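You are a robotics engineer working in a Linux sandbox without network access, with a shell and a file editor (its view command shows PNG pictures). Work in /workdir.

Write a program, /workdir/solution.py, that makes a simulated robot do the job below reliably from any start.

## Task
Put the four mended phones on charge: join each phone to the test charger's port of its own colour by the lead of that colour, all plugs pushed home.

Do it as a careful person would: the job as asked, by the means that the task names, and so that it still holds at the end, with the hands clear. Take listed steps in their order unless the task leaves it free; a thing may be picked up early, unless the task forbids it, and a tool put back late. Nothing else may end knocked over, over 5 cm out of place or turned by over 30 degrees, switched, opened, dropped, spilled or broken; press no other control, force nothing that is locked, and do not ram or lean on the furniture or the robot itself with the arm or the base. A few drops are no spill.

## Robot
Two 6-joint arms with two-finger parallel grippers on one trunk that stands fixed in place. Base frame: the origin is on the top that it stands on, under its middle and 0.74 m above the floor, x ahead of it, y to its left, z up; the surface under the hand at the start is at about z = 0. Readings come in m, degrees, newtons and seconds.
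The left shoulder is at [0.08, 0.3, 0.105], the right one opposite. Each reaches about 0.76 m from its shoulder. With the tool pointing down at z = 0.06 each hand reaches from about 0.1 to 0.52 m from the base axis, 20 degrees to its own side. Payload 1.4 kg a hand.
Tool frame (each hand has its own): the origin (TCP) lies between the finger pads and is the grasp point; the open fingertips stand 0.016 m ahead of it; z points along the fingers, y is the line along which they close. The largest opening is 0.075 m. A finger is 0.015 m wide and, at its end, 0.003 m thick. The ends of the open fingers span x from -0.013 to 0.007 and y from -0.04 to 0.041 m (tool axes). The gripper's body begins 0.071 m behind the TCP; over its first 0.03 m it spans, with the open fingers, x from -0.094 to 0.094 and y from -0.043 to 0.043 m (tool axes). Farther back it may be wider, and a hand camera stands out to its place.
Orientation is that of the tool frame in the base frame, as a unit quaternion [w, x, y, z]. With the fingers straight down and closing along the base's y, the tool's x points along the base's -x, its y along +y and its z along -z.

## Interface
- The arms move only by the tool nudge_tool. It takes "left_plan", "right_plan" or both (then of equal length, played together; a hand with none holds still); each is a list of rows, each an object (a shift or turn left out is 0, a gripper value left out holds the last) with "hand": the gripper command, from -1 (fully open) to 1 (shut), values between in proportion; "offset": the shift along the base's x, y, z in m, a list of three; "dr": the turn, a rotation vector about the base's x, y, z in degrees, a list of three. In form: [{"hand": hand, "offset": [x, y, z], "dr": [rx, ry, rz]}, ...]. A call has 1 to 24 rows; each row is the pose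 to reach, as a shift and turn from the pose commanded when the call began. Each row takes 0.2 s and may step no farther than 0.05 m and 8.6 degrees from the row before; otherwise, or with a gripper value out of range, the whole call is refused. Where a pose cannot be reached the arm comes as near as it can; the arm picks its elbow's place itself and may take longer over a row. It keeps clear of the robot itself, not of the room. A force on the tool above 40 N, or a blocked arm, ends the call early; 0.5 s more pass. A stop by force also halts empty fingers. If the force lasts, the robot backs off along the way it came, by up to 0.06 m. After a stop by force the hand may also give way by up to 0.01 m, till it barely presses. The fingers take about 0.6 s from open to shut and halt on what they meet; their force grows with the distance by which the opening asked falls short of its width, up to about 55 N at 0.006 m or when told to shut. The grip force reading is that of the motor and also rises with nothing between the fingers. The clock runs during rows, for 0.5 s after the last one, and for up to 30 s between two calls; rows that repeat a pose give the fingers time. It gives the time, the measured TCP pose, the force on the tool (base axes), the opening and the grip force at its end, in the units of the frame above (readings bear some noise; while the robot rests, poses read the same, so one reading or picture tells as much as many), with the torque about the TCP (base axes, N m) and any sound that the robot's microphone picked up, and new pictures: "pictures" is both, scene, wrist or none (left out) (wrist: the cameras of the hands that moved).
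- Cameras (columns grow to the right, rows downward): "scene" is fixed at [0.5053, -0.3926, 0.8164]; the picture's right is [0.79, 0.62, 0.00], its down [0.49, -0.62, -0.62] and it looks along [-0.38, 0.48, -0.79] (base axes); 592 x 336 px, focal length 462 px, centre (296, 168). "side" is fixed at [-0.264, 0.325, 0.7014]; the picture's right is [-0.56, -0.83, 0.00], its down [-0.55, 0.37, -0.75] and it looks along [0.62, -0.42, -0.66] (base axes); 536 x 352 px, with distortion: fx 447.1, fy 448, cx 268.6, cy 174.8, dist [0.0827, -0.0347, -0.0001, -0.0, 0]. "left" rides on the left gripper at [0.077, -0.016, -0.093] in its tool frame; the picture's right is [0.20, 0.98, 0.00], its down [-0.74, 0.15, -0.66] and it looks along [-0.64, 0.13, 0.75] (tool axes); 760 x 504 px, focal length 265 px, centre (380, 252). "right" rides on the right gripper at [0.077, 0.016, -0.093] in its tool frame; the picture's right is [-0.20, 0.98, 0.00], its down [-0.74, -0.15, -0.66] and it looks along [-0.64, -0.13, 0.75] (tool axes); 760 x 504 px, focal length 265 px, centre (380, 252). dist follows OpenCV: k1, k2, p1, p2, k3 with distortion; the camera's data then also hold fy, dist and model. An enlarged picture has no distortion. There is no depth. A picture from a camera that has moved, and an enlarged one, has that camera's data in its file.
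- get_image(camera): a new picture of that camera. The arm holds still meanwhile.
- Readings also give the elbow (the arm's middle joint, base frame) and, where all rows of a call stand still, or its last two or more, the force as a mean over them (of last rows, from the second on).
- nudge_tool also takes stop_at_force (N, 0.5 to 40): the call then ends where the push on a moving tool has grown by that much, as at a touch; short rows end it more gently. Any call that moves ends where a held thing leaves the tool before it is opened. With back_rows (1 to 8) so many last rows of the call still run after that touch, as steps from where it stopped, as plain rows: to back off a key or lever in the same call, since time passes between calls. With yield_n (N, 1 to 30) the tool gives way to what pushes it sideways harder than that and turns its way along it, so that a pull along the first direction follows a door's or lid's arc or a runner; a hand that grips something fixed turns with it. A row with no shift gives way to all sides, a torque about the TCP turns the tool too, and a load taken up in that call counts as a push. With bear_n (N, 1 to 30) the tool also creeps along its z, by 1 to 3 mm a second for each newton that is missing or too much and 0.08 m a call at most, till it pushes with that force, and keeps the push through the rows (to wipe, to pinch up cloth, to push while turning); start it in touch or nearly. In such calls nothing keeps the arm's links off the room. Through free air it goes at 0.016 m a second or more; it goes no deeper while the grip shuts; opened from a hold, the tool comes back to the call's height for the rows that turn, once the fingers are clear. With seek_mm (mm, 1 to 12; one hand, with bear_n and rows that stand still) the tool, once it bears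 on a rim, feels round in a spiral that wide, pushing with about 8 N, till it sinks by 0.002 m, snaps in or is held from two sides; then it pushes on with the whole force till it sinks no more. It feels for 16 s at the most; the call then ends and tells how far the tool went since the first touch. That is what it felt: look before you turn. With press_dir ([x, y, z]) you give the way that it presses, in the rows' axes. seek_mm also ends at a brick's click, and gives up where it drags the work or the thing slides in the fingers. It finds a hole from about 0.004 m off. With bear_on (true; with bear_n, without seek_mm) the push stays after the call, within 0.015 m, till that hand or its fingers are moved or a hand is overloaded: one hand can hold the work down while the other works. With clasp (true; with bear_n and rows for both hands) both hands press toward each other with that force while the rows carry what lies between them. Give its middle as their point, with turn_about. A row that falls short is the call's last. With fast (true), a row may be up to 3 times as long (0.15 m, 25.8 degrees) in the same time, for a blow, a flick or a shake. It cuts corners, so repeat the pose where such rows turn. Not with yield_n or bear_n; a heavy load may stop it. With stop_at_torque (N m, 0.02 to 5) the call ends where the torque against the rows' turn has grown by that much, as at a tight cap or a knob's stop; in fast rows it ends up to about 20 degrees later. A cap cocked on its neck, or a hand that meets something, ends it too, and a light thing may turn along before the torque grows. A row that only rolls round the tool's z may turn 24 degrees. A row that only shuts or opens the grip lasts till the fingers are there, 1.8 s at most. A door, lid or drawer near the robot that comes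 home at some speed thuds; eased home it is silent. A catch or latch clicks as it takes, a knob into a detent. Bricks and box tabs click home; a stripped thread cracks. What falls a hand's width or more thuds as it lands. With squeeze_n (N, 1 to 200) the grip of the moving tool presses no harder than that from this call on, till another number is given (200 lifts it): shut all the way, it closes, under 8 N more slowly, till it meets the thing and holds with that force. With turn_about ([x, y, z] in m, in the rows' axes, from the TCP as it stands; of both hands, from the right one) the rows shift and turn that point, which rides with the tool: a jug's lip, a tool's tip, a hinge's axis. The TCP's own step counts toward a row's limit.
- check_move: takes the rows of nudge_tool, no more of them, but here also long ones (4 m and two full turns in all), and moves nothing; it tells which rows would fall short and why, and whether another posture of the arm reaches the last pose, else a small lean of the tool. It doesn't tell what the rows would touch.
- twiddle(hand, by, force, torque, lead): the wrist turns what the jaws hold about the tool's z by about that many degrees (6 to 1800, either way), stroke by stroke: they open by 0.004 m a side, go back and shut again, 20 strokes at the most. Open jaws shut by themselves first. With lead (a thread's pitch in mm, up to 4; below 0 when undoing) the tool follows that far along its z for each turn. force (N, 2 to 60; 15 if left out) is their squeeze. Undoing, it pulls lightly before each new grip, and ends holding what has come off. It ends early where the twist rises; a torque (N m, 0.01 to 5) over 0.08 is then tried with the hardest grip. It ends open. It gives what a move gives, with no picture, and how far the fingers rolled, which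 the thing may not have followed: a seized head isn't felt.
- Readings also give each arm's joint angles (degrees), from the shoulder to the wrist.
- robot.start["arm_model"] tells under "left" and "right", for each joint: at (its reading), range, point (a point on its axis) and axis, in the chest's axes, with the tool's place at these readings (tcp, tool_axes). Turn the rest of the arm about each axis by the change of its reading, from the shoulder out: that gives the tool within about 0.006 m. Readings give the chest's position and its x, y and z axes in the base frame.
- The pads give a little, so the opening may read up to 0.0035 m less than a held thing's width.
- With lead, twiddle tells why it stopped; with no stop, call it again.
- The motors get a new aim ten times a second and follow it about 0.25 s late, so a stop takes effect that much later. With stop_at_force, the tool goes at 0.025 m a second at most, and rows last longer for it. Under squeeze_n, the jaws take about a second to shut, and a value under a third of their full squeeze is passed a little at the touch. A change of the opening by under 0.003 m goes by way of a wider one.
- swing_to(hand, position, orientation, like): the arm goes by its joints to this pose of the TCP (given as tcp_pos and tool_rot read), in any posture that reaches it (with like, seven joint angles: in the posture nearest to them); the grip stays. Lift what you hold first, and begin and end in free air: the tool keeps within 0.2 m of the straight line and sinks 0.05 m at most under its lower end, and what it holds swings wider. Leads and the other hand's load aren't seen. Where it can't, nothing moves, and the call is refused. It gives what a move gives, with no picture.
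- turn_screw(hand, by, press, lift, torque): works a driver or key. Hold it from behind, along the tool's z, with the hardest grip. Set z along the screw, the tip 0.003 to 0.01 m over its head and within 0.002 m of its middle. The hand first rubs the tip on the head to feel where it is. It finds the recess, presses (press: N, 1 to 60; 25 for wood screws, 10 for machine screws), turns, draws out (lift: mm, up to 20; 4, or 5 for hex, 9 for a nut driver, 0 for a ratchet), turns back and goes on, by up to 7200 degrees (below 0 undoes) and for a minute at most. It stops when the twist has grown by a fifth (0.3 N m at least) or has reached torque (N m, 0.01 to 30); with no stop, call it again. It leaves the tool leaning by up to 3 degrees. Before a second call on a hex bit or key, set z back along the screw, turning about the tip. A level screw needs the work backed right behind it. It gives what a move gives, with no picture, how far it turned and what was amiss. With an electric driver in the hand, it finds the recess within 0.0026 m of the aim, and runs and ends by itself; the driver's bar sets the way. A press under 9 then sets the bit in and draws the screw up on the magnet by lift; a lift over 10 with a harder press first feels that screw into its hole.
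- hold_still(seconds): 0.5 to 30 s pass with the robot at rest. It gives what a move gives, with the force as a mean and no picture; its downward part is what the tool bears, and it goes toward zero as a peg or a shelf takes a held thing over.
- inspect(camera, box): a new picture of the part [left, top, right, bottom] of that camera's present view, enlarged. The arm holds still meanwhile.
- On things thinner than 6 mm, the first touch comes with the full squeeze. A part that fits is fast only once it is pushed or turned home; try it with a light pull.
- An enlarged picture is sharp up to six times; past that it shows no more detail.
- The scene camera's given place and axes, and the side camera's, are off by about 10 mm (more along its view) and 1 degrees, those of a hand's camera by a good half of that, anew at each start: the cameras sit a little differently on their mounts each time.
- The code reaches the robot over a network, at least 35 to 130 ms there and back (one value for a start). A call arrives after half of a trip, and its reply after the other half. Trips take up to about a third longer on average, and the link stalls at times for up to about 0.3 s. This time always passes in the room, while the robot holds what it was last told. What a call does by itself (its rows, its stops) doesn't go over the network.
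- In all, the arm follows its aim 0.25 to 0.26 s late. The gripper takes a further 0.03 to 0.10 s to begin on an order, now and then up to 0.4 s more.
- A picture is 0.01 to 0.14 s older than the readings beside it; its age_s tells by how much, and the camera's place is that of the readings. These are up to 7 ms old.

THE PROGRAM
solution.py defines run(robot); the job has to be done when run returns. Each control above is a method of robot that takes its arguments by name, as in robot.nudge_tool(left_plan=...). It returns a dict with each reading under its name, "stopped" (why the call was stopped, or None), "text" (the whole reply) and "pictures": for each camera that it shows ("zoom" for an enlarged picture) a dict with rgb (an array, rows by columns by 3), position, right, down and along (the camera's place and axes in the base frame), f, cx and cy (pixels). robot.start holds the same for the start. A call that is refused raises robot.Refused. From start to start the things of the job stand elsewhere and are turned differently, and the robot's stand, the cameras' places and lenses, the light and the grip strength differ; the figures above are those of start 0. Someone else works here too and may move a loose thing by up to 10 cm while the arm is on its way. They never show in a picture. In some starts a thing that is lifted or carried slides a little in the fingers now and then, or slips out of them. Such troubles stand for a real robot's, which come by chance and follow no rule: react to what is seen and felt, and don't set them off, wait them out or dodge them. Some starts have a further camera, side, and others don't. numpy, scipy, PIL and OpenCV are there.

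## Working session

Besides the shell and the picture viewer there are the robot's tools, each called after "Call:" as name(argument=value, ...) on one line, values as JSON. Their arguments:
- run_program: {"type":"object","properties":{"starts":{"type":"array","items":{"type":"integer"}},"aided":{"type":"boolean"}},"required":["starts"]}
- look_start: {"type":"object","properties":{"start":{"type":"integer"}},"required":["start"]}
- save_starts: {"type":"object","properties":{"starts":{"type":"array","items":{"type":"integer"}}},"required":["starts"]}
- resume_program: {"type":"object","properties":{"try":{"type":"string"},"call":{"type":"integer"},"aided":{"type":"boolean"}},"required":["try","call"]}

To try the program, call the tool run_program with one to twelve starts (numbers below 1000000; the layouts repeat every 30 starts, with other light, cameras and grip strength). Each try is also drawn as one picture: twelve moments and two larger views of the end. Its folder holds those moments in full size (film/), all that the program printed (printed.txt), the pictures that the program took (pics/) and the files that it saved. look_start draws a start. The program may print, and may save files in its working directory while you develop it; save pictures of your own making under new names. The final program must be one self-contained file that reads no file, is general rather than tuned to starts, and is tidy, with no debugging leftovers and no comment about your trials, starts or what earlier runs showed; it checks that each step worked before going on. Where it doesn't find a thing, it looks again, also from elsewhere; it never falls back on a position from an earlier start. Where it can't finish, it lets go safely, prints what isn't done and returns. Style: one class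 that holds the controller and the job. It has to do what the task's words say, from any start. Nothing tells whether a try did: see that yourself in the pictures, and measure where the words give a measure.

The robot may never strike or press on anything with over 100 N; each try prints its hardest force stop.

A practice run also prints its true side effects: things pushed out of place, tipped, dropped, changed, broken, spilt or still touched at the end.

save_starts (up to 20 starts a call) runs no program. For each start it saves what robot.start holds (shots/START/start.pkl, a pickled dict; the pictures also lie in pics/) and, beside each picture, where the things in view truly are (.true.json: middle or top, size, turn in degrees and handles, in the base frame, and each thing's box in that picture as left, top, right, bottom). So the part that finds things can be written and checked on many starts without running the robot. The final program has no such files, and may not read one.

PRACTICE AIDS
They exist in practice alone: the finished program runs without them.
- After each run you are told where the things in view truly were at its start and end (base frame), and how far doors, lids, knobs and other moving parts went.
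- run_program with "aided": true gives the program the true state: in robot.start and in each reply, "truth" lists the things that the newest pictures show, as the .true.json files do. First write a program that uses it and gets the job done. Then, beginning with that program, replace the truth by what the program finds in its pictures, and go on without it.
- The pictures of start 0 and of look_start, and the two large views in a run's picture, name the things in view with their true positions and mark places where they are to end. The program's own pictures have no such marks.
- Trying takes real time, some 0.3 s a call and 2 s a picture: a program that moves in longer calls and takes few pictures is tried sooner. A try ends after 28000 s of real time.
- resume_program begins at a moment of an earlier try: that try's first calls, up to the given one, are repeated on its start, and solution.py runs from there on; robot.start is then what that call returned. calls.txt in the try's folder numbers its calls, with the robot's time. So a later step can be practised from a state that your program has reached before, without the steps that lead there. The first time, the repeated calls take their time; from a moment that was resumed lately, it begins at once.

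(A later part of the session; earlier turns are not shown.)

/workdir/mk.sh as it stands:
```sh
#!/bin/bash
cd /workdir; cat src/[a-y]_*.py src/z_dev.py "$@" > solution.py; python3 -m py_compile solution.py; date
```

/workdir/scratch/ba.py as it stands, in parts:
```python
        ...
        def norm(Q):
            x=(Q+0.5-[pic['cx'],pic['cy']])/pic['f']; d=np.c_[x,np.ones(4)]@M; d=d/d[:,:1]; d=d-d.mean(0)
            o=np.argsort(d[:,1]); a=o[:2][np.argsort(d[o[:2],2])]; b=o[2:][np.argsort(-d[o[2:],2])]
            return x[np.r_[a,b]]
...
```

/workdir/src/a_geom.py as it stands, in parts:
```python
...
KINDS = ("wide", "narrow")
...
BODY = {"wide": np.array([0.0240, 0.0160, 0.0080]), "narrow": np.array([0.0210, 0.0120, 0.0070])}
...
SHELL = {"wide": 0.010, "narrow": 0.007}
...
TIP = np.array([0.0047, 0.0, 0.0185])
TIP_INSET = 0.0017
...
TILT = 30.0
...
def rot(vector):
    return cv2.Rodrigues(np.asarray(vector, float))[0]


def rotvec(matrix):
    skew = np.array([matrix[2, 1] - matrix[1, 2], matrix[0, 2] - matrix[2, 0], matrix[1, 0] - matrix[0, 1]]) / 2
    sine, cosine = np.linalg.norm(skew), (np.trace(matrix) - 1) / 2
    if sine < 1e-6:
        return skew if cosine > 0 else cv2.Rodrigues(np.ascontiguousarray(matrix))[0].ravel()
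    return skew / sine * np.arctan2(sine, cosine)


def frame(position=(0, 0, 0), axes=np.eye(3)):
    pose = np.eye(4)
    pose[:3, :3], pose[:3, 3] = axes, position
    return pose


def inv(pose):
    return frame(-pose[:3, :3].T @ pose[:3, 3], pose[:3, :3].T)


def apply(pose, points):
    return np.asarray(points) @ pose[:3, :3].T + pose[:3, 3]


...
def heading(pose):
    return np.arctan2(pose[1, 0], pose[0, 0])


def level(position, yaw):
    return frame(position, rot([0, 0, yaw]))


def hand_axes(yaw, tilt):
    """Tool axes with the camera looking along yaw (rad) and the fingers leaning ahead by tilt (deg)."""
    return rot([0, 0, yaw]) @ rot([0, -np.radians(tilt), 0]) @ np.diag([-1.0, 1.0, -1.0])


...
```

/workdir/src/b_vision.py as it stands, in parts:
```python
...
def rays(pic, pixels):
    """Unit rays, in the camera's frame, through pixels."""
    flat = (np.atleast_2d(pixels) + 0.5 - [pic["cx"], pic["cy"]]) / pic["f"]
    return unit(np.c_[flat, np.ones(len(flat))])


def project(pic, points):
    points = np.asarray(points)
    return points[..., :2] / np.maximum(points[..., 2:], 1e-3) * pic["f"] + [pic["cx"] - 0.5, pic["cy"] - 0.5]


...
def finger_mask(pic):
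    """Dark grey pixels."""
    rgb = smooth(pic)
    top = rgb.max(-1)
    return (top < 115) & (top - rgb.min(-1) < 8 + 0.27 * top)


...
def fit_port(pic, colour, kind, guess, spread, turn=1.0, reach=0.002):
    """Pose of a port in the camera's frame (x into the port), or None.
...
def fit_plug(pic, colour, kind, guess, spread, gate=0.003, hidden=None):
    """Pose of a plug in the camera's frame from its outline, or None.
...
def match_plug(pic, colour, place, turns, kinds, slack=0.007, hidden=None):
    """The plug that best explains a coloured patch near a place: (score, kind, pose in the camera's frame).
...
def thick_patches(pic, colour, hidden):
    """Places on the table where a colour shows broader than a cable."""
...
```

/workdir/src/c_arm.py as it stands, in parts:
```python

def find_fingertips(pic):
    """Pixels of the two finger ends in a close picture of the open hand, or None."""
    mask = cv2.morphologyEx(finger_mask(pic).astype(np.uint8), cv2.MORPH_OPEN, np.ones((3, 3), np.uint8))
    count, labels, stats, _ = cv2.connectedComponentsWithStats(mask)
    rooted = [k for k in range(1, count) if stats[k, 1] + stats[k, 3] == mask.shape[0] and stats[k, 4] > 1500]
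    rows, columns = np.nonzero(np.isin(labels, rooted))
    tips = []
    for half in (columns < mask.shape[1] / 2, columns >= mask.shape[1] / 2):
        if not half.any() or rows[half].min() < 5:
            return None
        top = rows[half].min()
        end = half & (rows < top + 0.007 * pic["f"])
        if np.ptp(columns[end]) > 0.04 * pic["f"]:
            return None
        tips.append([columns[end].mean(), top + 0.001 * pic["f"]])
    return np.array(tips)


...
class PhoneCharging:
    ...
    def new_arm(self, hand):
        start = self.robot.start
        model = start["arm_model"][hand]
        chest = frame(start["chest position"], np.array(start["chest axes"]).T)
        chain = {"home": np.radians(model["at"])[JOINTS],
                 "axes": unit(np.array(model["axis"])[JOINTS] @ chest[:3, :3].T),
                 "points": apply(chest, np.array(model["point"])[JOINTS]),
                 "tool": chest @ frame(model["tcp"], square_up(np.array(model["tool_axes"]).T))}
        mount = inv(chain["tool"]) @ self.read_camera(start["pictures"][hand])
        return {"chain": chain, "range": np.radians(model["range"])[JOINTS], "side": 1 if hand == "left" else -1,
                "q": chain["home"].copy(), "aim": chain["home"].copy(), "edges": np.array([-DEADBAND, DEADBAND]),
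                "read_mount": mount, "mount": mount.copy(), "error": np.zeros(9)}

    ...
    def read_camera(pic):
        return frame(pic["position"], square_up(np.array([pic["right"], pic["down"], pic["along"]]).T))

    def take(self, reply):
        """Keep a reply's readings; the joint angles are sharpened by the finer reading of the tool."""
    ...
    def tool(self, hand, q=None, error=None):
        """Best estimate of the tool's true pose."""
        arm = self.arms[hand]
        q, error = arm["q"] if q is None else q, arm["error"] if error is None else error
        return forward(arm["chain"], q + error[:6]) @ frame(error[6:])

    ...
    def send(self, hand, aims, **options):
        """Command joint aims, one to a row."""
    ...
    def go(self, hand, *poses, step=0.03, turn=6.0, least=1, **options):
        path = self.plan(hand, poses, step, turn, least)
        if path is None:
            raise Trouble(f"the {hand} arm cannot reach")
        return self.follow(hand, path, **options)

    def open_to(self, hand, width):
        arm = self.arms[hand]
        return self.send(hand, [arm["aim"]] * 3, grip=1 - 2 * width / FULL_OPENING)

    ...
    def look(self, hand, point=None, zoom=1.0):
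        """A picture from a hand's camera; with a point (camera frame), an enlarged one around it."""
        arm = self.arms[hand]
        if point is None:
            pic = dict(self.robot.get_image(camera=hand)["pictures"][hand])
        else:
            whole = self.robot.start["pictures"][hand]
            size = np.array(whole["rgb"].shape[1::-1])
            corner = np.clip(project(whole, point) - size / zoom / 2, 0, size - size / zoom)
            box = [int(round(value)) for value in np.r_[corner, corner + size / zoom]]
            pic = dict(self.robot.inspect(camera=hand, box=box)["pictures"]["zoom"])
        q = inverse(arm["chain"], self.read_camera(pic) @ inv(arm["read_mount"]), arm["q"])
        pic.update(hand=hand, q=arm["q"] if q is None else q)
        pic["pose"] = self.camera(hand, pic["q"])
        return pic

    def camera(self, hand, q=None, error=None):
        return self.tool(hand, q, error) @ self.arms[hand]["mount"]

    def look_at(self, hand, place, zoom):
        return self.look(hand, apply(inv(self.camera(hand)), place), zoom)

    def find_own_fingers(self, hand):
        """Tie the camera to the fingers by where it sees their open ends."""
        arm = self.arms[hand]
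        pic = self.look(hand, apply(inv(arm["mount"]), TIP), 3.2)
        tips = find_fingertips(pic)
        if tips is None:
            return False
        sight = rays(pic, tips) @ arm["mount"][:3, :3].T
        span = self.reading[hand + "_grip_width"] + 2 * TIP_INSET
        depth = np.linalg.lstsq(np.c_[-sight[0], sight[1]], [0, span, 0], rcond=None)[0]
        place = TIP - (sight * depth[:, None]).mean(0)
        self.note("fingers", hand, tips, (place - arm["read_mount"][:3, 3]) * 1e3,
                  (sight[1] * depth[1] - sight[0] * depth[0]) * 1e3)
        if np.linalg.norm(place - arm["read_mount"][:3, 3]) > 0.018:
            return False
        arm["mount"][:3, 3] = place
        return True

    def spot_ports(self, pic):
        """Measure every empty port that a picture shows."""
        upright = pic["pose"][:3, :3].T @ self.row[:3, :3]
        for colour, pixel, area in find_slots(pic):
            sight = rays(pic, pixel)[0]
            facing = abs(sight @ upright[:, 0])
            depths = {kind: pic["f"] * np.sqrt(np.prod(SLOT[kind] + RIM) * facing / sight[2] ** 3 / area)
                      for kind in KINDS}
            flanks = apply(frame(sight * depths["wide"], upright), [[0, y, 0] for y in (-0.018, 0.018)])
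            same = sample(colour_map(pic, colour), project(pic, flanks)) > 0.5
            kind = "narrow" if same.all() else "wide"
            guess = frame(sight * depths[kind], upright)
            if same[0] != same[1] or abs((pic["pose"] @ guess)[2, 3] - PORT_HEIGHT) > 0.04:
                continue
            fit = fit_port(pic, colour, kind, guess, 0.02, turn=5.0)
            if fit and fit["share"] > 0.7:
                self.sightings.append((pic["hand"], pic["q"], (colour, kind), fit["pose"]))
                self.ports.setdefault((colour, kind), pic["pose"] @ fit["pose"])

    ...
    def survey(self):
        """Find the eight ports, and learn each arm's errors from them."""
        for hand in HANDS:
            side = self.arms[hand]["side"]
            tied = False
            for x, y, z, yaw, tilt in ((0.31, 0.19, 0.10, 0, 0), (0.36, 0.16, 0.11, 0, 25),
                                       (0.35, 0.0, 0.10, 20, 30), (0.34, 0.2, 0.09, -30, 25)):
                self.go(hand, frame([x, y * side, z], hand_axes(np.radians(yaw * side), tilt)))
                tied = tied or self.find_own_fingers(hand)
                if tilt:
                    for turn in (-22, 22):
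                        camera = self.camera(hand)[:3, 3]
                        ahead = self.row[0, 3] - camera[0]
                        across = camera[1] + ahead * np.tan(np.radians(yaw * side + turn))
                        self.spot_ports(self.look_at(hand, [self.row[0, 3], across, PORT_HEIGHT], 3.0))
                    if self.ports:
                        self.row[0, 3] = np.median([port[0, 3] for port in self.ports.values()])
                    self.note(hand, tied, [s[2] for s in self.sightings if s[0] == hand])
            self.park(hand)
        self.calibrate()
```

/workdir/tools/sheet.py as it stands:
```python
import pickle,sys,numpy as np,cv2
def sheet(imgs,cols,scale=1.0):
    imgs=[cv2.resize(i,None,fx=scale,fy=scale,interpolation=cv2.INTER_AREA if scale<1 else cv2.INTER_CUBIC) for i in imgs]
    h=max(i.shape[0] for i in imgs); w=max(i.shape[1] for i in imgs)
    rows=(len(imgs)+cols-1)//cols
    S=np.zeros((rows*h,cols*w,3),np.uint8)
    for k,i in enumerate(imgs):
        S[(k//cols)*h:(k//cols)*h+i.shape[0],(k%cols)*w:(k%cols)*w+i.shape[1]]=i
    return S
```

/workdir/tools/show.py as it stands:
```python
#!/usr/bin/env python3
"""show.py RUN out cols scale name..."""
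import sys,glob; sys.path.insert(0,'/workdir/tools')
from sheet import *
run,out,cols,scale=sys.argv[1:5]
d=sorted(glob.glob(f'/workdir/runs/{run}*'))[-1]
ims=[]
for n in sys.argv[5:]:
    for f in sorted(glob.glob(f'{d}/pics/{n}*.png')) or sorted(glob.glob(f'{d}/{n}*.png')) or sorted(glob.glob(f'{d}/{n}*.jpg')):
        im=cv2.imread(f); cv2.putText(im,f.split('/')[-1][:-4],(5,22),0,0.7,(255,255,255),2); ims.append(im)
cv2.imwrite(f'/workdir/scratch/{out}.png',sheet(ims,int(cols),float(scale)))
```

View /workdir/scratch/a.png

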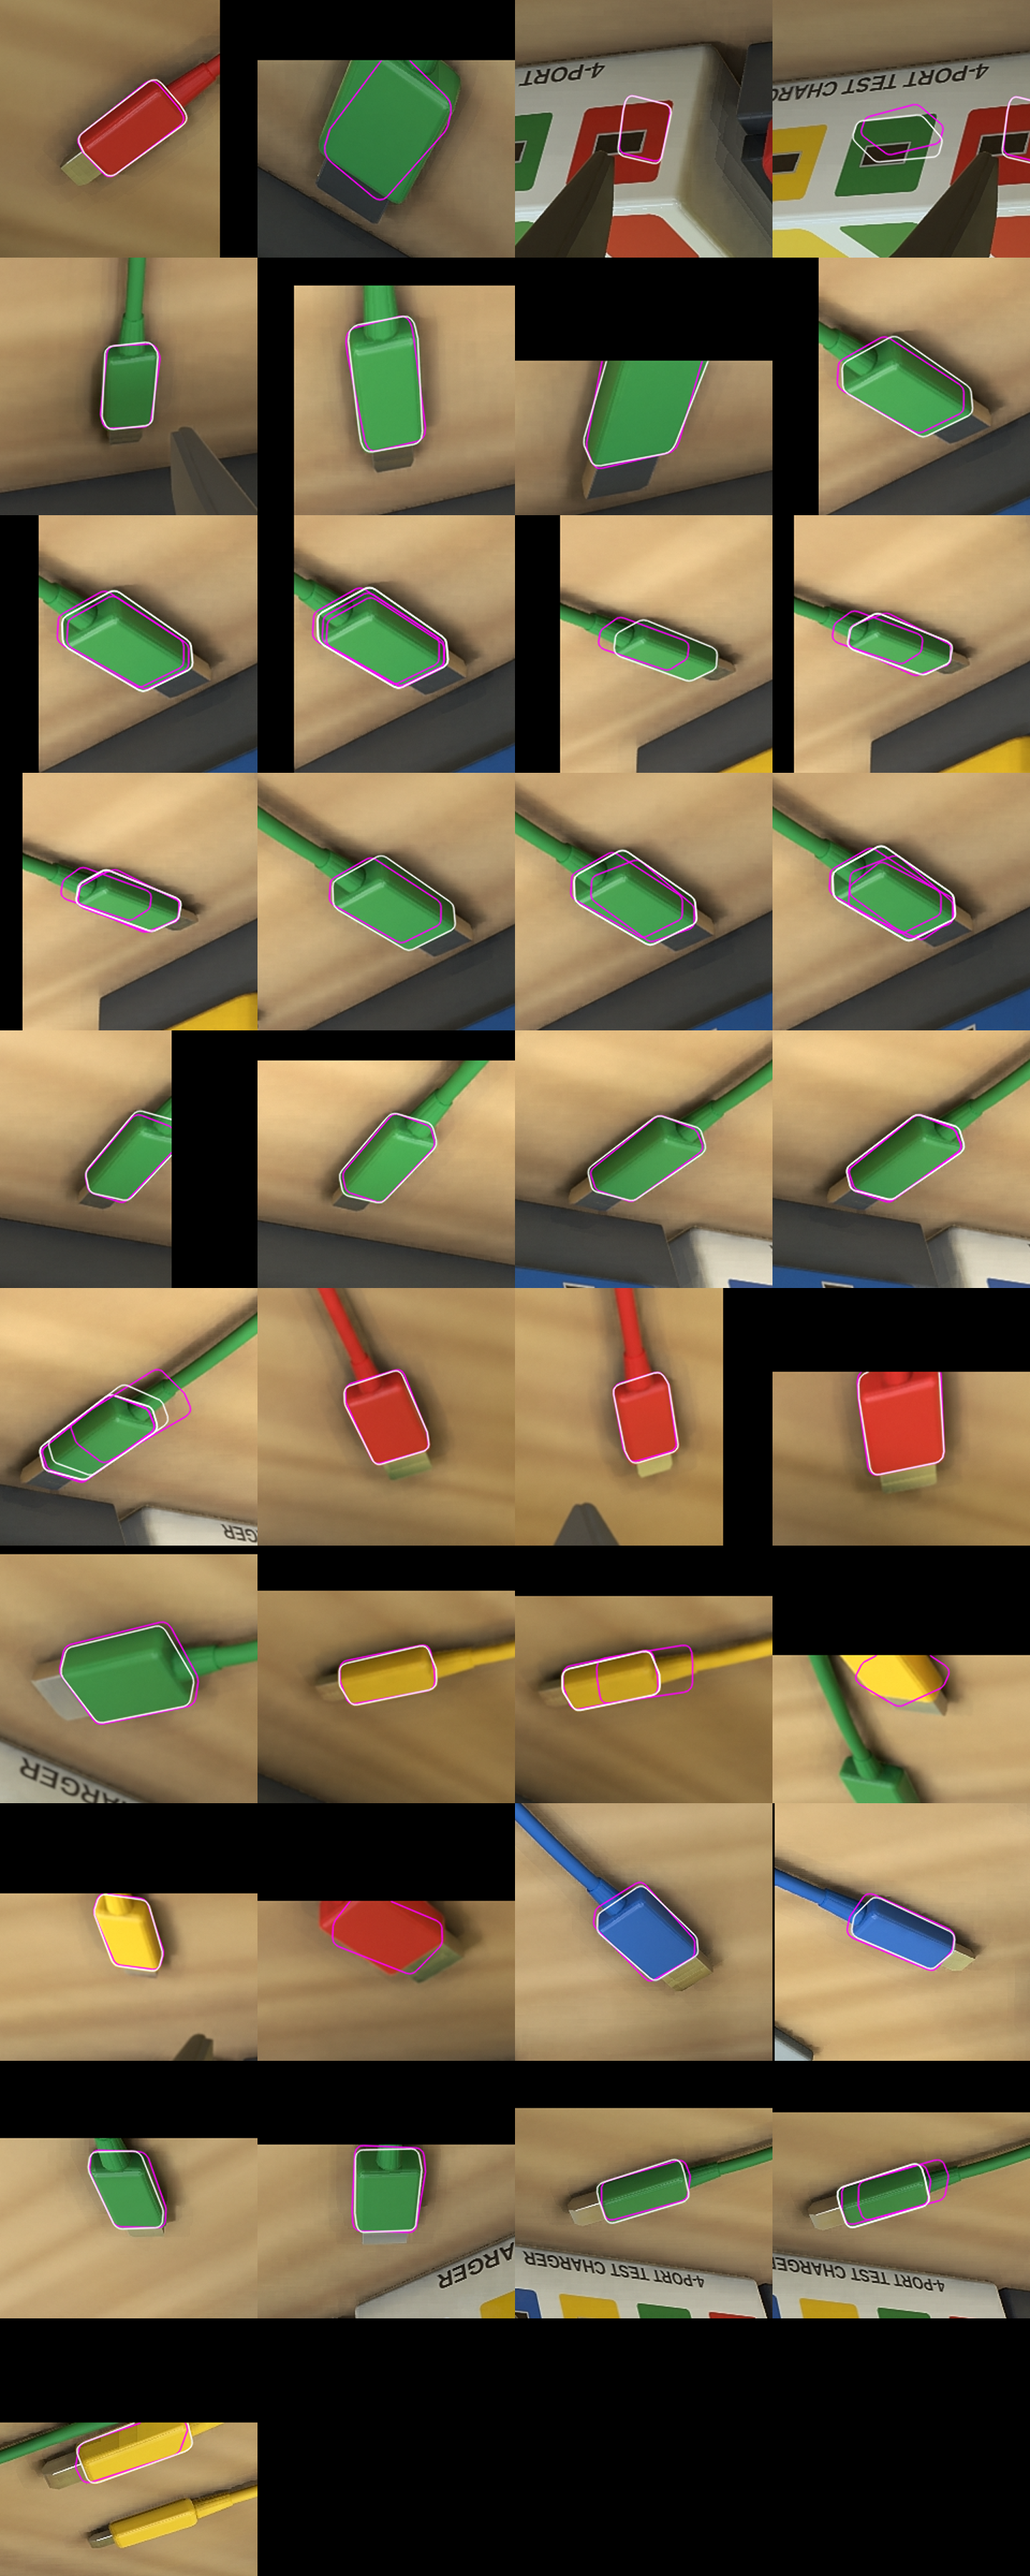

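```bash
cd /workdir && python3 - <<'EOF'
s=open('src/c_arm.py').read()
s=s.replace('''def find_fingertips(pic):
    """Pixels of the two finger ends in a close picture of the open hand, or None."""
    mask = cv2.morphologyEx(finger_mask(pic).astype(np.uint8), cv2.MORPH_OPEN, np.ones((3, 3), np.uint8))
''','''def find_fingertips(pic, dark):
    """Pixels of the two finger ends in a close picture of the open hand, or None."""
    mask = cv2.morphologyEx(dark.astype(np.uint8), cv2.MORPH_OPEN, np.ones((3, 3), np.uint8))
''')
old=s[s.index('    def find_own_fingers'):s.index('    def spot_ports')]
new='''    def find_own_fingers(self, hand):
        """Tie the camera to the fingers by where it sees their open ends; the fingers are dark in every view."""
        arm = self.arms[hand]
        pic = self.look(hand, apply(inv(arm["read_mount"]), TIP), 3.0)
        arm["dark"] = arm.get("dark", True) & finger_mask(pic)
        tips = find_fingertips(pic, arm["dark"])
        if tips is None:
            return False
        sight = rays(pic, tips) @ arm["mount"][:3, :3].T
        span = np.array([0, self.reading[hand + "_grip_width"] + 2 * TIP_INSET, 0])
        ends = sight * np.linalg.lstsq(np.c_[-sight[0], sight[1]], span, rcond=None)[0][:, None]
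        place = TIP - ends.mean(0)
        self.note("fingers", hand, (place - arm["read_mount"][:3, 3]) * 1e3, (ends[1] - ends[0]) * 1e3)
        if np.linalg.norm(ends[1] - ends[0] - span) > 0.003 or np.linalg.norm(place - arm["read_mount"][:3, 3]) > 0.018:
            return False
        arm["mount"][:3, 3] = place
        return True

'''
s=s.replace(old,new)
s=s.replace('''            whole = self.robot.start["pictures"][hand]
            size = np.array(whole["rgb"].shape[1::-1])
            corner = np.clip(project(whole, point)''','''            size = arm["lens"]["size"]
            corner = np.clip(project(arm["lens"], point)''')
s=s.replace('''        mount = inv(chain["tool"]) @ self.read_camera(start["pictures"][hand])
''','''        pic = start["pictures"][hand]
        mount = inv(chain["tool"]) @ self.read_camera(pic)
        lens = {"f": pic["f"], "cx": pic["cx"], "cy": pic["cy"], "size": np.array(pic["rgb"].shape[1::-1])}
''')
s=s.replace('''"read_mount": mount, "mount"''','''"lens": lens, "read_mount": mount, "mount"''')
s=s.replace('((0.31, 0.19, 0.10, 0, 0),','((0.26, 0.19, 0.08, 0, 0),')
s=s.replace('''                    self.note(hand, tied, [s[2] for s in self.sightings if s[0] == hand])\n''','')
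open('src/c_arm.py','w').write(s)
EOF
cat > src/z_dev.py <<'EOF'


import pickle, time, traceback, copy, os
np.set_printoptions(precision=2, suppress=True, linewidth=170)
class Counter:
    def __init__(self, robot): self._r=robot; self.n=0; self.start=robot.start; self.Refused=robot.Refused; self.truth={}
    def __getattr__(self, name):
        f=getattr(self._r,name)
        def g(**k):
            self.n+=1
            r=f(**k)
            if r.get('truth'):
                t=r['truth']; t=t['things'] if isinstance(t,dict) else t
                self.truth={x['name']:x for x in t}
            return r
        return g
class Dev(PhoneCharging):
    def __init__(self, robot, resume=None):
        robot=Counter(robot); self.pics=[]; self.marks={}
        if resume:
            n,st=pickle.load(open(f'/workdir/runs/{resume[0]}/dev.pkl','rb'))['marks'][resume[1]]
            self.__dict__.update(st); self.robot=robot; robot.n=n
        else: super().__init__(robot)
    def note(self, *w): print(f"[{self.reading['clock']:.0f}|{self.robot.n}]", *w)
    def look(self, *a, **k):
        pic = super().look(*a, **k)
        d={k: v for k, v in pic.items() if k!='rgb'}; d.update(mount=self.arms[pic['hand']]['mount'].copy(), clock=self.reading['clock'], n=self.robot.n, truth=self.robot.truth, width=self.reading[pic['hand']+'_grip_width'])
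        self.pics.append(d)
        return pic
    def state(self):
        st={k: v for k, v in self.__dict__.items() if k not in ('robot', 'pics', 'marks')}
        st['reading']={k:v for k,v in st['reading'].items() if k!='pictures'}
        return copy.deepcopy(st)
    def mark(self, name):
        self.marks[name]=(self.robot.n,self.state()); print('MARK',name,self.robot.n)
    def dump(self):
        pickle.dump(dict(pics=self.pics, state=self.state(), marks=self.marks), open('dev.pkl', 'wb'))
def fmt(T): return f"{T[:3,3]*1e3} {np.degrees(rotvec(T[:3,:3]))}"
RESUME=None
def run(robot):
    job = Dev(robot, RESUME)
    try: experiment(job)
    except Exception: traceback.print_exc(file=__import__('sys').stdout)
    job.dump()
EOF
cat > scratch/e2.py <<'EOF'
def grip_pose(kind, back=0.006, tilt=TILT):
    axes=hand_axes(0,tilt)
    return frame(np.array([-BODY[kind][0]/2+back,0,-BODY[kind][2]/2])-axes@TIP, axes)
def find(job,pic,colour):
    C=inv(pic['pose']); out={}
    for pl in thick_patches(pic,colour,np.zeros(pic['rgb'].shape[:2],bool)):
        if pl[0]>job.row[0,3]: continue
        s,kind,pose=match_plug(pic,colour,apply(C,pl),[C[:3,:3]@rot([0,0,a]) for a in np.radians(np.arange(0,360,8))],KINDS)
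        job.note(colour,kind,round(s,2),fmt(pic['pose']@pose))
        if s>out.get(kind,(0.6,))[0]: out[kind]=(s,pic['pose']@pose)
    return out
def experiment(job):
    job.survey(); job.mark('survey')
    hand='left'; colour='red'; kind='narrow'
    job.go(hand,frame([0.23,0.2,0.08],hand_axes(0,0)))
    pic=job.look(hand)
    for c in ('yellow','blue','green'): find(job,pic,c)
    plug=find(job,pic,colour)[kind][1]
    job.open_to(hand,BODY[kind][1]+0.018)
    for h in (0.03,0.012):
        job.go(hand,frame([0,0,h])@plug@grip_pose(kind),step=0.015,least=3)
        pic=job.look_at(hand,plug[:3,3],4.5); C=inv(pic['pose'])
        s,k,pose=match_plug(pic,colour,apply(C,plug[:3,3]),[(C@plug)[:3,:3]@rot([0,0,a]) for a in np.radians(np.arange(-16,17,4))],[kind],slack=0.012)
        f=fit_plug(pic,colour,kind,pose,np.array([.006,.006,.006,3,3,8]),hidden=finger_mask(pic))
        W=pic['pose']@f['pose']; job.note('hover',round(s,2),f['share'],fmt(W))
        plug=level(W[:3,3],heading(W))
    job.go(hand,frame([0,0,-0.001])@plug@grip_pose(kind),step=0.003,learn=False)
    job.note('down',fmt(inv(plug@grip_pose(kind))@job.tool(hand)),job.reading['left_ft_force'])
    job.look_at(hand,plug[:3,3],4.5)
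    job.mark('down')
    job.send(hand,[job.arms[hand]['aim']]*4,grip=1); job.note(job.reading['text'])
    held=inv(job.camera(hand))@plug
    pic=job.look(hand,held[:3,3],6)
    job.go(hand,frame([0,0,0.03])@job.tool(hand),step=0.01)
    pic=job.look(hand,held[:3,3],6)
    f=fit_plug(pic,colour,kind,held,np.array([.003,.003,.003,2,6,2]),hidden=finger_mask(pic))
    job.note('held',f and (f['share'],fmt(inv(held)@f['pose']),fmt(job.arms[hand]['mount']@f['pose'])))
    held=f['pose']; job.held=held
    nose=BODY[kind][0]/2+SHELL[kind]
    port=job.ports[colour,kind]
    def tool_for(port,off): return port@frame(np.array(off)-[nose,0,0])@inv(held)@inv(job.arms[hand]['mount'])
    job.go(hand,tool_for(port,[-0.03,0,0.02]),tool_for(port,[-0.016,0.006,0]),step=0.015)
    for off in ([-0.010,0,0],[-0.004,0,0],[-0.004,0,0]):
        pic=job.look(hand,(held[:3,3]+apply(inv(job.camera(hand)),port[:3,3]))/2,5)
        f=fit_plug(pic,colour,kind,held,np.array([.002,.002,.002,2,4,2]),hidden=finger_mask(pic))
        job.note('held',f and (f['share'],fmt(inv(held)@f['pose'])))
        g=fit_port(pic,colour,kind,inv(pic['pose'])@port,0.004,turn=1.0,reach=0.004)
        if g:
            job.note('port',g['share'],fmt(inv(port)@pic['pose']@g['pose']),'nose in port',fmt(inv(g['pose'])@held@frame([nose,0,0])))
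            port=frame((pic['pose']@g['pose'])[:3,3],port[:3,:3])
        else: job.note('no port')
        job.go(hand,tool_for(port,off),step=0.0015,least=4)
        job.note('at',fmt(inv(port)@job.camera(hand)@held@frame([nose,0,0])))
    job.port=port
    job.look(hand,held[:3,3],5)
    job.mark('front')
    r=job.take(job.robot.nudge_tool(left_plan=[{}]*10,bear_n=15,seek_mm=4,press_dir=[1,0,0])); job.note(r['text'])
    job.note('at',fmt(inv(port)@job.camera(hand)@held@frame([nose,0,0])))
    job.look(hand,held[:3,3],5)
    job.mark('pushed')
    job.take(job.robot.nudge_tool(left_plan=[{'hand':1-2*0.022/0.075}]*4))
    job.look(hand,held[:3,3],5)
    job.take(job.robot.nudge_tool(left_plan=[{'offset':[-0.005*k,0,0.01*k]} for k in range(1,6)]))
    job.look_at(hand,port[:3,3],5)
EOF
./mk.sh scratch/e2.py
```

```text
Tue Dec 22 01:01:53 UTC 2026
```

Call:
run_program(starts=[0], aided=true)

```text
start 0: the program ran to its end; ended at 72 s after 52 calls; force stops 0; side effects: none; picture: runs/010_start0/film.png
truly, at the start (base frame, m): green lead middle [0.271, -0.092, 0.002]; wide green plug middle [0.36, -0.061, 0.004], turned -93.0 degrees; narrow green plug middle [0.356, -0.133, 0.004], turned -93.0 degrees; red lead middle [0.219, 0.275, 0.002]; wide red plug middle [0.277, 0.201, 0.004], turned -119.0 degrees; narrow red plug middle [0.312, 0.264, 0.004], turned -119.0 degrees; blue lead middle [0.177, -0.024, 0.003]; wide blue plug middle [0.271, -0.019, 0.004], turned -110.0 degrees; narrow blue plug middle [0.248, -0.085, 0.004], turned -109.0 degrees; yellow lead middle [0.194, 0.145, 0.002]; wide yellow plug middle [0.252, 0.071, 0.004], turned -120.0 degrees; narrow yellow plug middle [0.287, 0.134, 0.004], turned -120.0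 degrees; green phone middle [0.459, 0.275, 0.031], turned -90.0 degrees; large camera middle [0.365, -0.309, 0.016], turned -86.0 degrees; logic board middle [0.365, -0.365, 0.015], turned -86.0 degrees; red phone middle [0.459, 0.187, 0.031], turned -90.0 degrees
truly, at the end (base frame, m): green lead middle [0.271, -0.092, 0.002]; wide green plug middle [0.36, -0.061, 0.004], turned -93.0 degrees; narrow green plug middle [0.356, -0.133, 0.004], turned -93.0 degrees; red lead middle [0.27, 0.193, 0.009]; wide red plug middle [0.323, 0.133, 0.004], turned -108.0 degrees; narrow red plug middle [0.373, 0.188, 0.029], turned -95.0 degrees; blue lead middle [0.177, -0.024, 0.003]; wide blue plug middle [0.271, -0.019, 0.004], turned -110.0 degrees; narrow blue plug middle [0.248, -0.085, 0.004], turned -109.0 degrees; yellow lead middle [0.194, 0.145, 0.002]; wide yellow plug middle [0.252, 0.071, 0.004], turned -120.0 degrees; narrow yellow plug middle [0.287, 0.134, 0.004], turned -120.0 degrees; large camera middle [0.365, -0.309, 0.016], turned -86.0 degrees; red phone middle [0.459, 0.187, 0.031], turned -90.0 degrees; logic board middle [0.365, -0.365, 0.015], turned -86.0 degrees; small camera middle [0.289, -0.309, 0.016], turned -90.0 degrees
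h: 0.0113
left_grip_force: 54.6
left_joint angles: [2.7, -14.4, 0.0, 145.3, 23.2, 76.8, -25.6]
left_elbow: [0.0133, 0.3019, 0.3642]
right_tcp_pos: [0.3807, -0.3019, 0.1298]
right_tool_rot: [0.086, 0.002, 0.996, -0.005]
right_ft_force: [-4.8, 0.1, -2.2]
right_mean force: [-5.46, 0.21, -2.92]
right_ft_torque: [0.08, -0.05, 0.13]
right_grip_width: 0.0753
right_grip_force: 0.0
right_joint angles: [-0.1, 11.1, 0.0, 90.4, 68.7, 90.5, 0.1]
right_elbow: [0.1306, -0.3022, 0.3605]
left joints allow a turn about the tool's z of: [90.0, -160.0]
chest position: [-0.0001, -0.0, 0.1049]
chest axes: [[1.0, 0.0, 0.0], [0.0, 1.0, 0.0], [0.0, 0.0, 1.0]]
[49|38] held (np.float64(0.17826601916319978), '[ 2.57  0.87 -1.49] [0.58 9.96 5.6 ]', '[-1.1   1.43 19.18] [  -6.34 -139.69    3.39]')
[52|40] held (np.float64(0.16184940794356772), '[ 1.   -0.12 -3.58] [-1.11 -6.09  3.27]')
[52|40] port 0.32142857142857145 [0.09 0.94 0.45] [ 0.25 -0.   -0.05] nose in port [-17.22   4.02  -3.01] [-0.22  0.44  0.03]
[55|41] at [-10.23   0.24  -0.78] [0.02 0.29 0.08]
[55|42] held (np.float64(0.3703822146068871), '[6.77 0.38 1.19] [-1.61 -2.12  0.58]')
[55|42] no port
[58|43] at [-4.27 -0.49 -0.98] [ 0.16  0.33 -0.49]
[58|44] held (np.float64(0.36959575627840924), '[3.55 0.41 1.85] [-1.57 -2.13  0.59]')
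[58|44] no port
[60|45] at [-2.89 -0.29  0.66] [-0.02 -0.44  0.09]
MARK front 46
[69|47] clock: 68.9
left_tcp_pos: [0.3641, 0.1939, 0.034]
left_tool_rot: [0.314, 0.065, 0.947, -0.006]
left_ft_force: [0.7, 1.1, 0.5]
left_mean force: [-11.13, 0.8, 4.81]
left_ft_torque: [0.03, 0.02, -0.02]
left_grip_width: 0.0113
left_grip_force: 54.9
left_joint angles: [23.1, -5.8, 0.0, 136.3, 14.2, 100.7, 11.9]
left_elbow: [0.0512, 0.3023, 0.3669]
right_tcp_pos: [0.3817, -0.3018, 0.1304]
right_tool_rot: [0.087, 0.002, 0.996, -0.004]
right_ft_force: [-0.3, 0.3, 0.5]
right_mean force: [-4.09, 0.04, -1.95]
right_ft_torque: [0.01, -0.01, 0.01]
right_grip_width: 0.0753
right_grip_force: 0.0
right_joint angles: [-0.1, 11.2, 0.0, 90.1, 68.7, 90.4, 0.1]
right_elbow: [0.1306, -0.3022, 0.3605]
left joints allow a turn about the tool's z of: [140.0, -110.0]
the left tool went since the first touch: [0.0049, -0.0006, 0.0009]
chest position: [-0.0001, -0.0, 0.1049]
chest axes: [[1.0, 0.0, 0.0], [0.0, 1.0, 0.0], [0.0, 0.0, 1.0]]
heard: snap
stopped in row 10 (left hand): it sank and bears again, or is held from two sides; the commanded pose is now the measured one
[69|47] at [10.1   2.66 -6.45] [0.45 2.19 0.07]
MARK pushed 48
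```

```bash
cd /workdir && ls runs/010_start0/pics | grep png | tr '\n' ' '; grep -v "^left_\|^right_\|^chest" runs/010_start0/printed.txt | head -30; python3 tools/show.py 010_start0 a 3 0.66 029 031 033 036 038 040 042 044 046 048 050 052
```

```text
000_left.png 000_right.png 000_scene.png 000_side.png 002_zoom.png 004_zoom.png 005_zoom.png 008_zoom.png 009_zoom.png 012_zoom.png 013_zoom.png 017_zoom.png 019_zoom.png 020_zoom.png 021_zoom.png 024_zoom.png 025_zoom.png 027_zoom.png 028_zoom.png 033_left.png 037_zoom.png 039_zoom.png 041_zoom.png 044_zoom.png 046_zoom.png 048_zoom.png 051_zoom.png 053_zoom.png 055_zoom.png 058_zoom.png 060_zoom.png 062_zoom.png [2|2] fingers left [0.2  0.65 0.12] [ 0.01 78.5   0.01]
[17|14] fingers right [-20.23   5.2   32.97] [-10.26  76.64  -7.28]
[20|16] fingers right [5.74 0.1  9.75] [ 0.7  78.69  0.53]
[30|25] calib 32 [ 0.4   0.48 -1.2  -0.77 -0.32  2.54] [-2.84  0.33  1.76] [ 1.57  0.23 -1.17 -1.48 -0.55  1.04] [-5.35 -3.06  3.54] 
 row 0.3931622518271051 -0.46110612969004283 {('blue', 'narrow'): [392.3, -66.5, 31.4], ('blue', 'wide'): [392.8, 4.2, 31.4], ('green', 'narrow'): [395.6, 267.4, 30.6], ('green', 'wide'): [393.6, 74.7, 31.2], ('red', 'narrow'): [394.7, 181.6, 30.9], ('red', 'wide'): [394.3, 110.6, 30.8], ('yellow', 'narrow'): [392.3, -148.9, 30.7], ('yellow', 'wide'): [393.4, 39.5, 31.1]} 
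 rms [0.83 0.61 1.38 0.84 0.92 0.51]
MARK survey 25
[36|27] yellow wide 0.92 [258.11  68.36   4.25] [  0.   0. -32.]
[36|27] blue wide 0.86 [275.54 -22.24   4.  ] [  0.  -0. -24.]
[36|27] green wide 0.76 [355.32 -56.54   7.08] [0. 0. 0.]
[36|27] green wide 0.91 [361.78 -61.6    4.37] [ 0. -0. -8.]
[36|27] green wide 0.93 [366.96 -67.22   0.18] [0. 0. 0.]
[36|27] red wide 0.93 [282.95 196.7    4.35] [  0.   0. -32.]
[36|27] red narrow 0.91 [316.9  256.13   4.78] [  0.   0. -32.]
[41|30] hover 0.93 0.8026918633016253 [324.38 258.52   3.85] [ -1.63  -0.64 -30.29]
[43|32] hover 0.93 0.8813638487481789 [324.84 259.02   2.6 ] [ -1.37  -0.05 -29.93]
[46|33] down [ 0.92 -1.36 -0.34] [ 0.67  0.64 -0.3 ] [-1.2, 1.9, 7.0]
MARK down 34
[47|35] clock: 47.2
left joints allow a turn about the tool's z of: [90.0, -160.0]
[49|38] held (np.float64(0.17826601916319978), '[ 2.57  0.87 -1.49] [0.58 9.96 5.6 ]', '[-1.1   1.43 19.18] [  -6.34 -139.69    3.39]')
[52|40] held (np.float64(0.16184940794356772), '[ 1.   -0.12 -3.58] [-1.11 -6.09  3.27]')
[52|40] port 0.32142857142857145 [0.09 0.94 0.45] [ 0.25 -0.   -0.05] nose in port [-17.22   4.02  -3.01] [-0.22  0.44  0.03]
[55|41] at [-10.23   0.24  -0.78] [0.02 0.29 0.08]
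[55|42] held (np.float64(0.3703822146068871), '[6.77 0.38 1.19] [-1.61 -2.12  0.58]')
[55|42] no port
[58|43] at [-4.27 -0.49 -0.98] [ 0.16  0.33 -0.49]
[58|44] held (np.float64(0.36959575627840924), '[3.55 0.41 1.85] [-1.57 -2.13  0.59]')
[58|44] no port
[60|45] at [-2.89 -0.29  0.66] [-0.02 -0.44  0.09]
```

View /workdir/scratch/a.png

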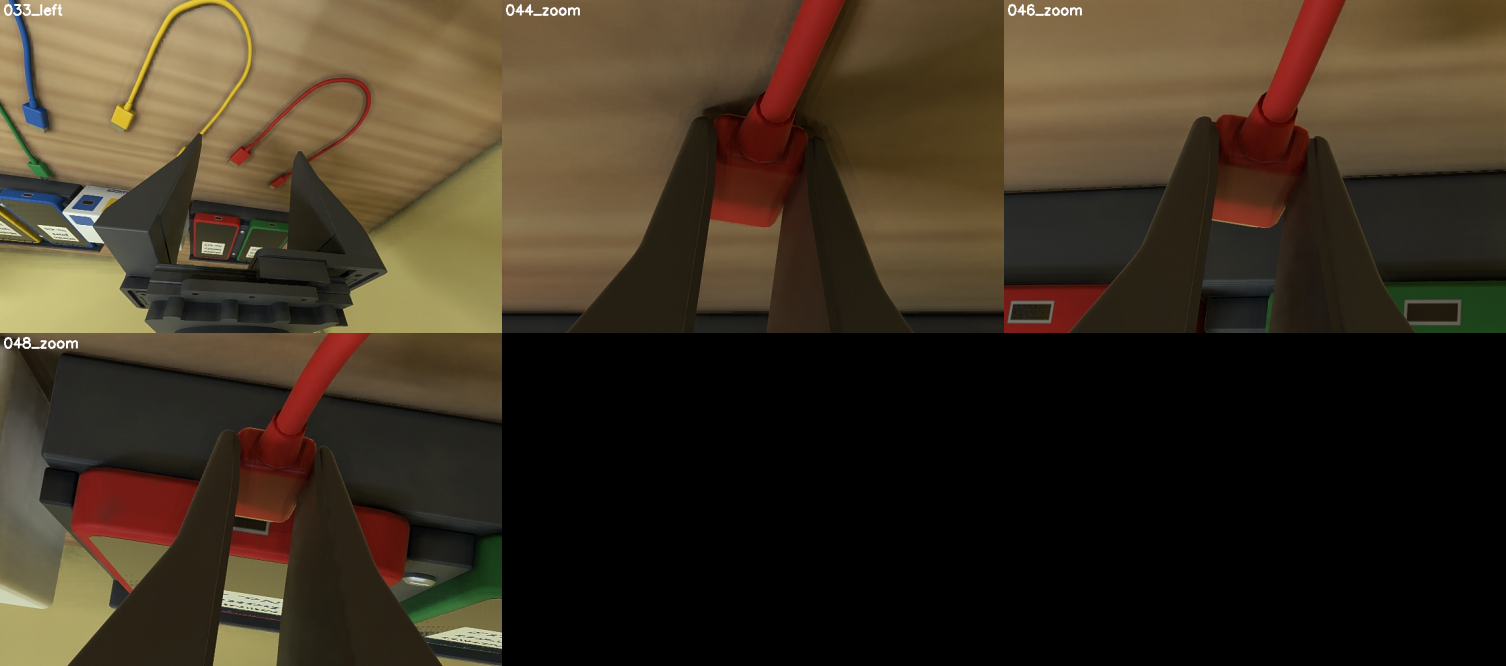

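```bash
cd /workdir && tail -28 runs/010_start0/calls.txt | cut -c1-200; python3 tools/show.py 010_start0 a 3 0.66 037 039 041 051 053 055 058 060 062
```

```text
25 30.0 s nudge_tool
26 35.8 s nudge_tool
27 35.9 s get_image
28 38.4 s nudge_tool
29 41.2 s nudge_tool
30 41.3 s inspect
31 43.3 s nudge_tool
32 43.4 s inspect
33 45.5 s nudge_tool
34 45.6 s inspect
35 47.2 s nudge_tool
36 47.4 s inspect
37 49.2 s nudge_tool
38 49.3 s inspect
39 52.2 s nudge_tool
40 52.3 s inspect
41 55.3 s nudge_tool
42 55.4 s inspect
43 57.8 s nudge_tool
44 57.9 s inspect
45 60.2 s nudge_tool
46 60.3 s inspect
47 68.9 s nudge_tool
48 69.0 s inspect
49 70.6 s nudge_tool
50 70.7 s inspect
51 72.4 s nudge_tool
52 72.5 s inspect
```

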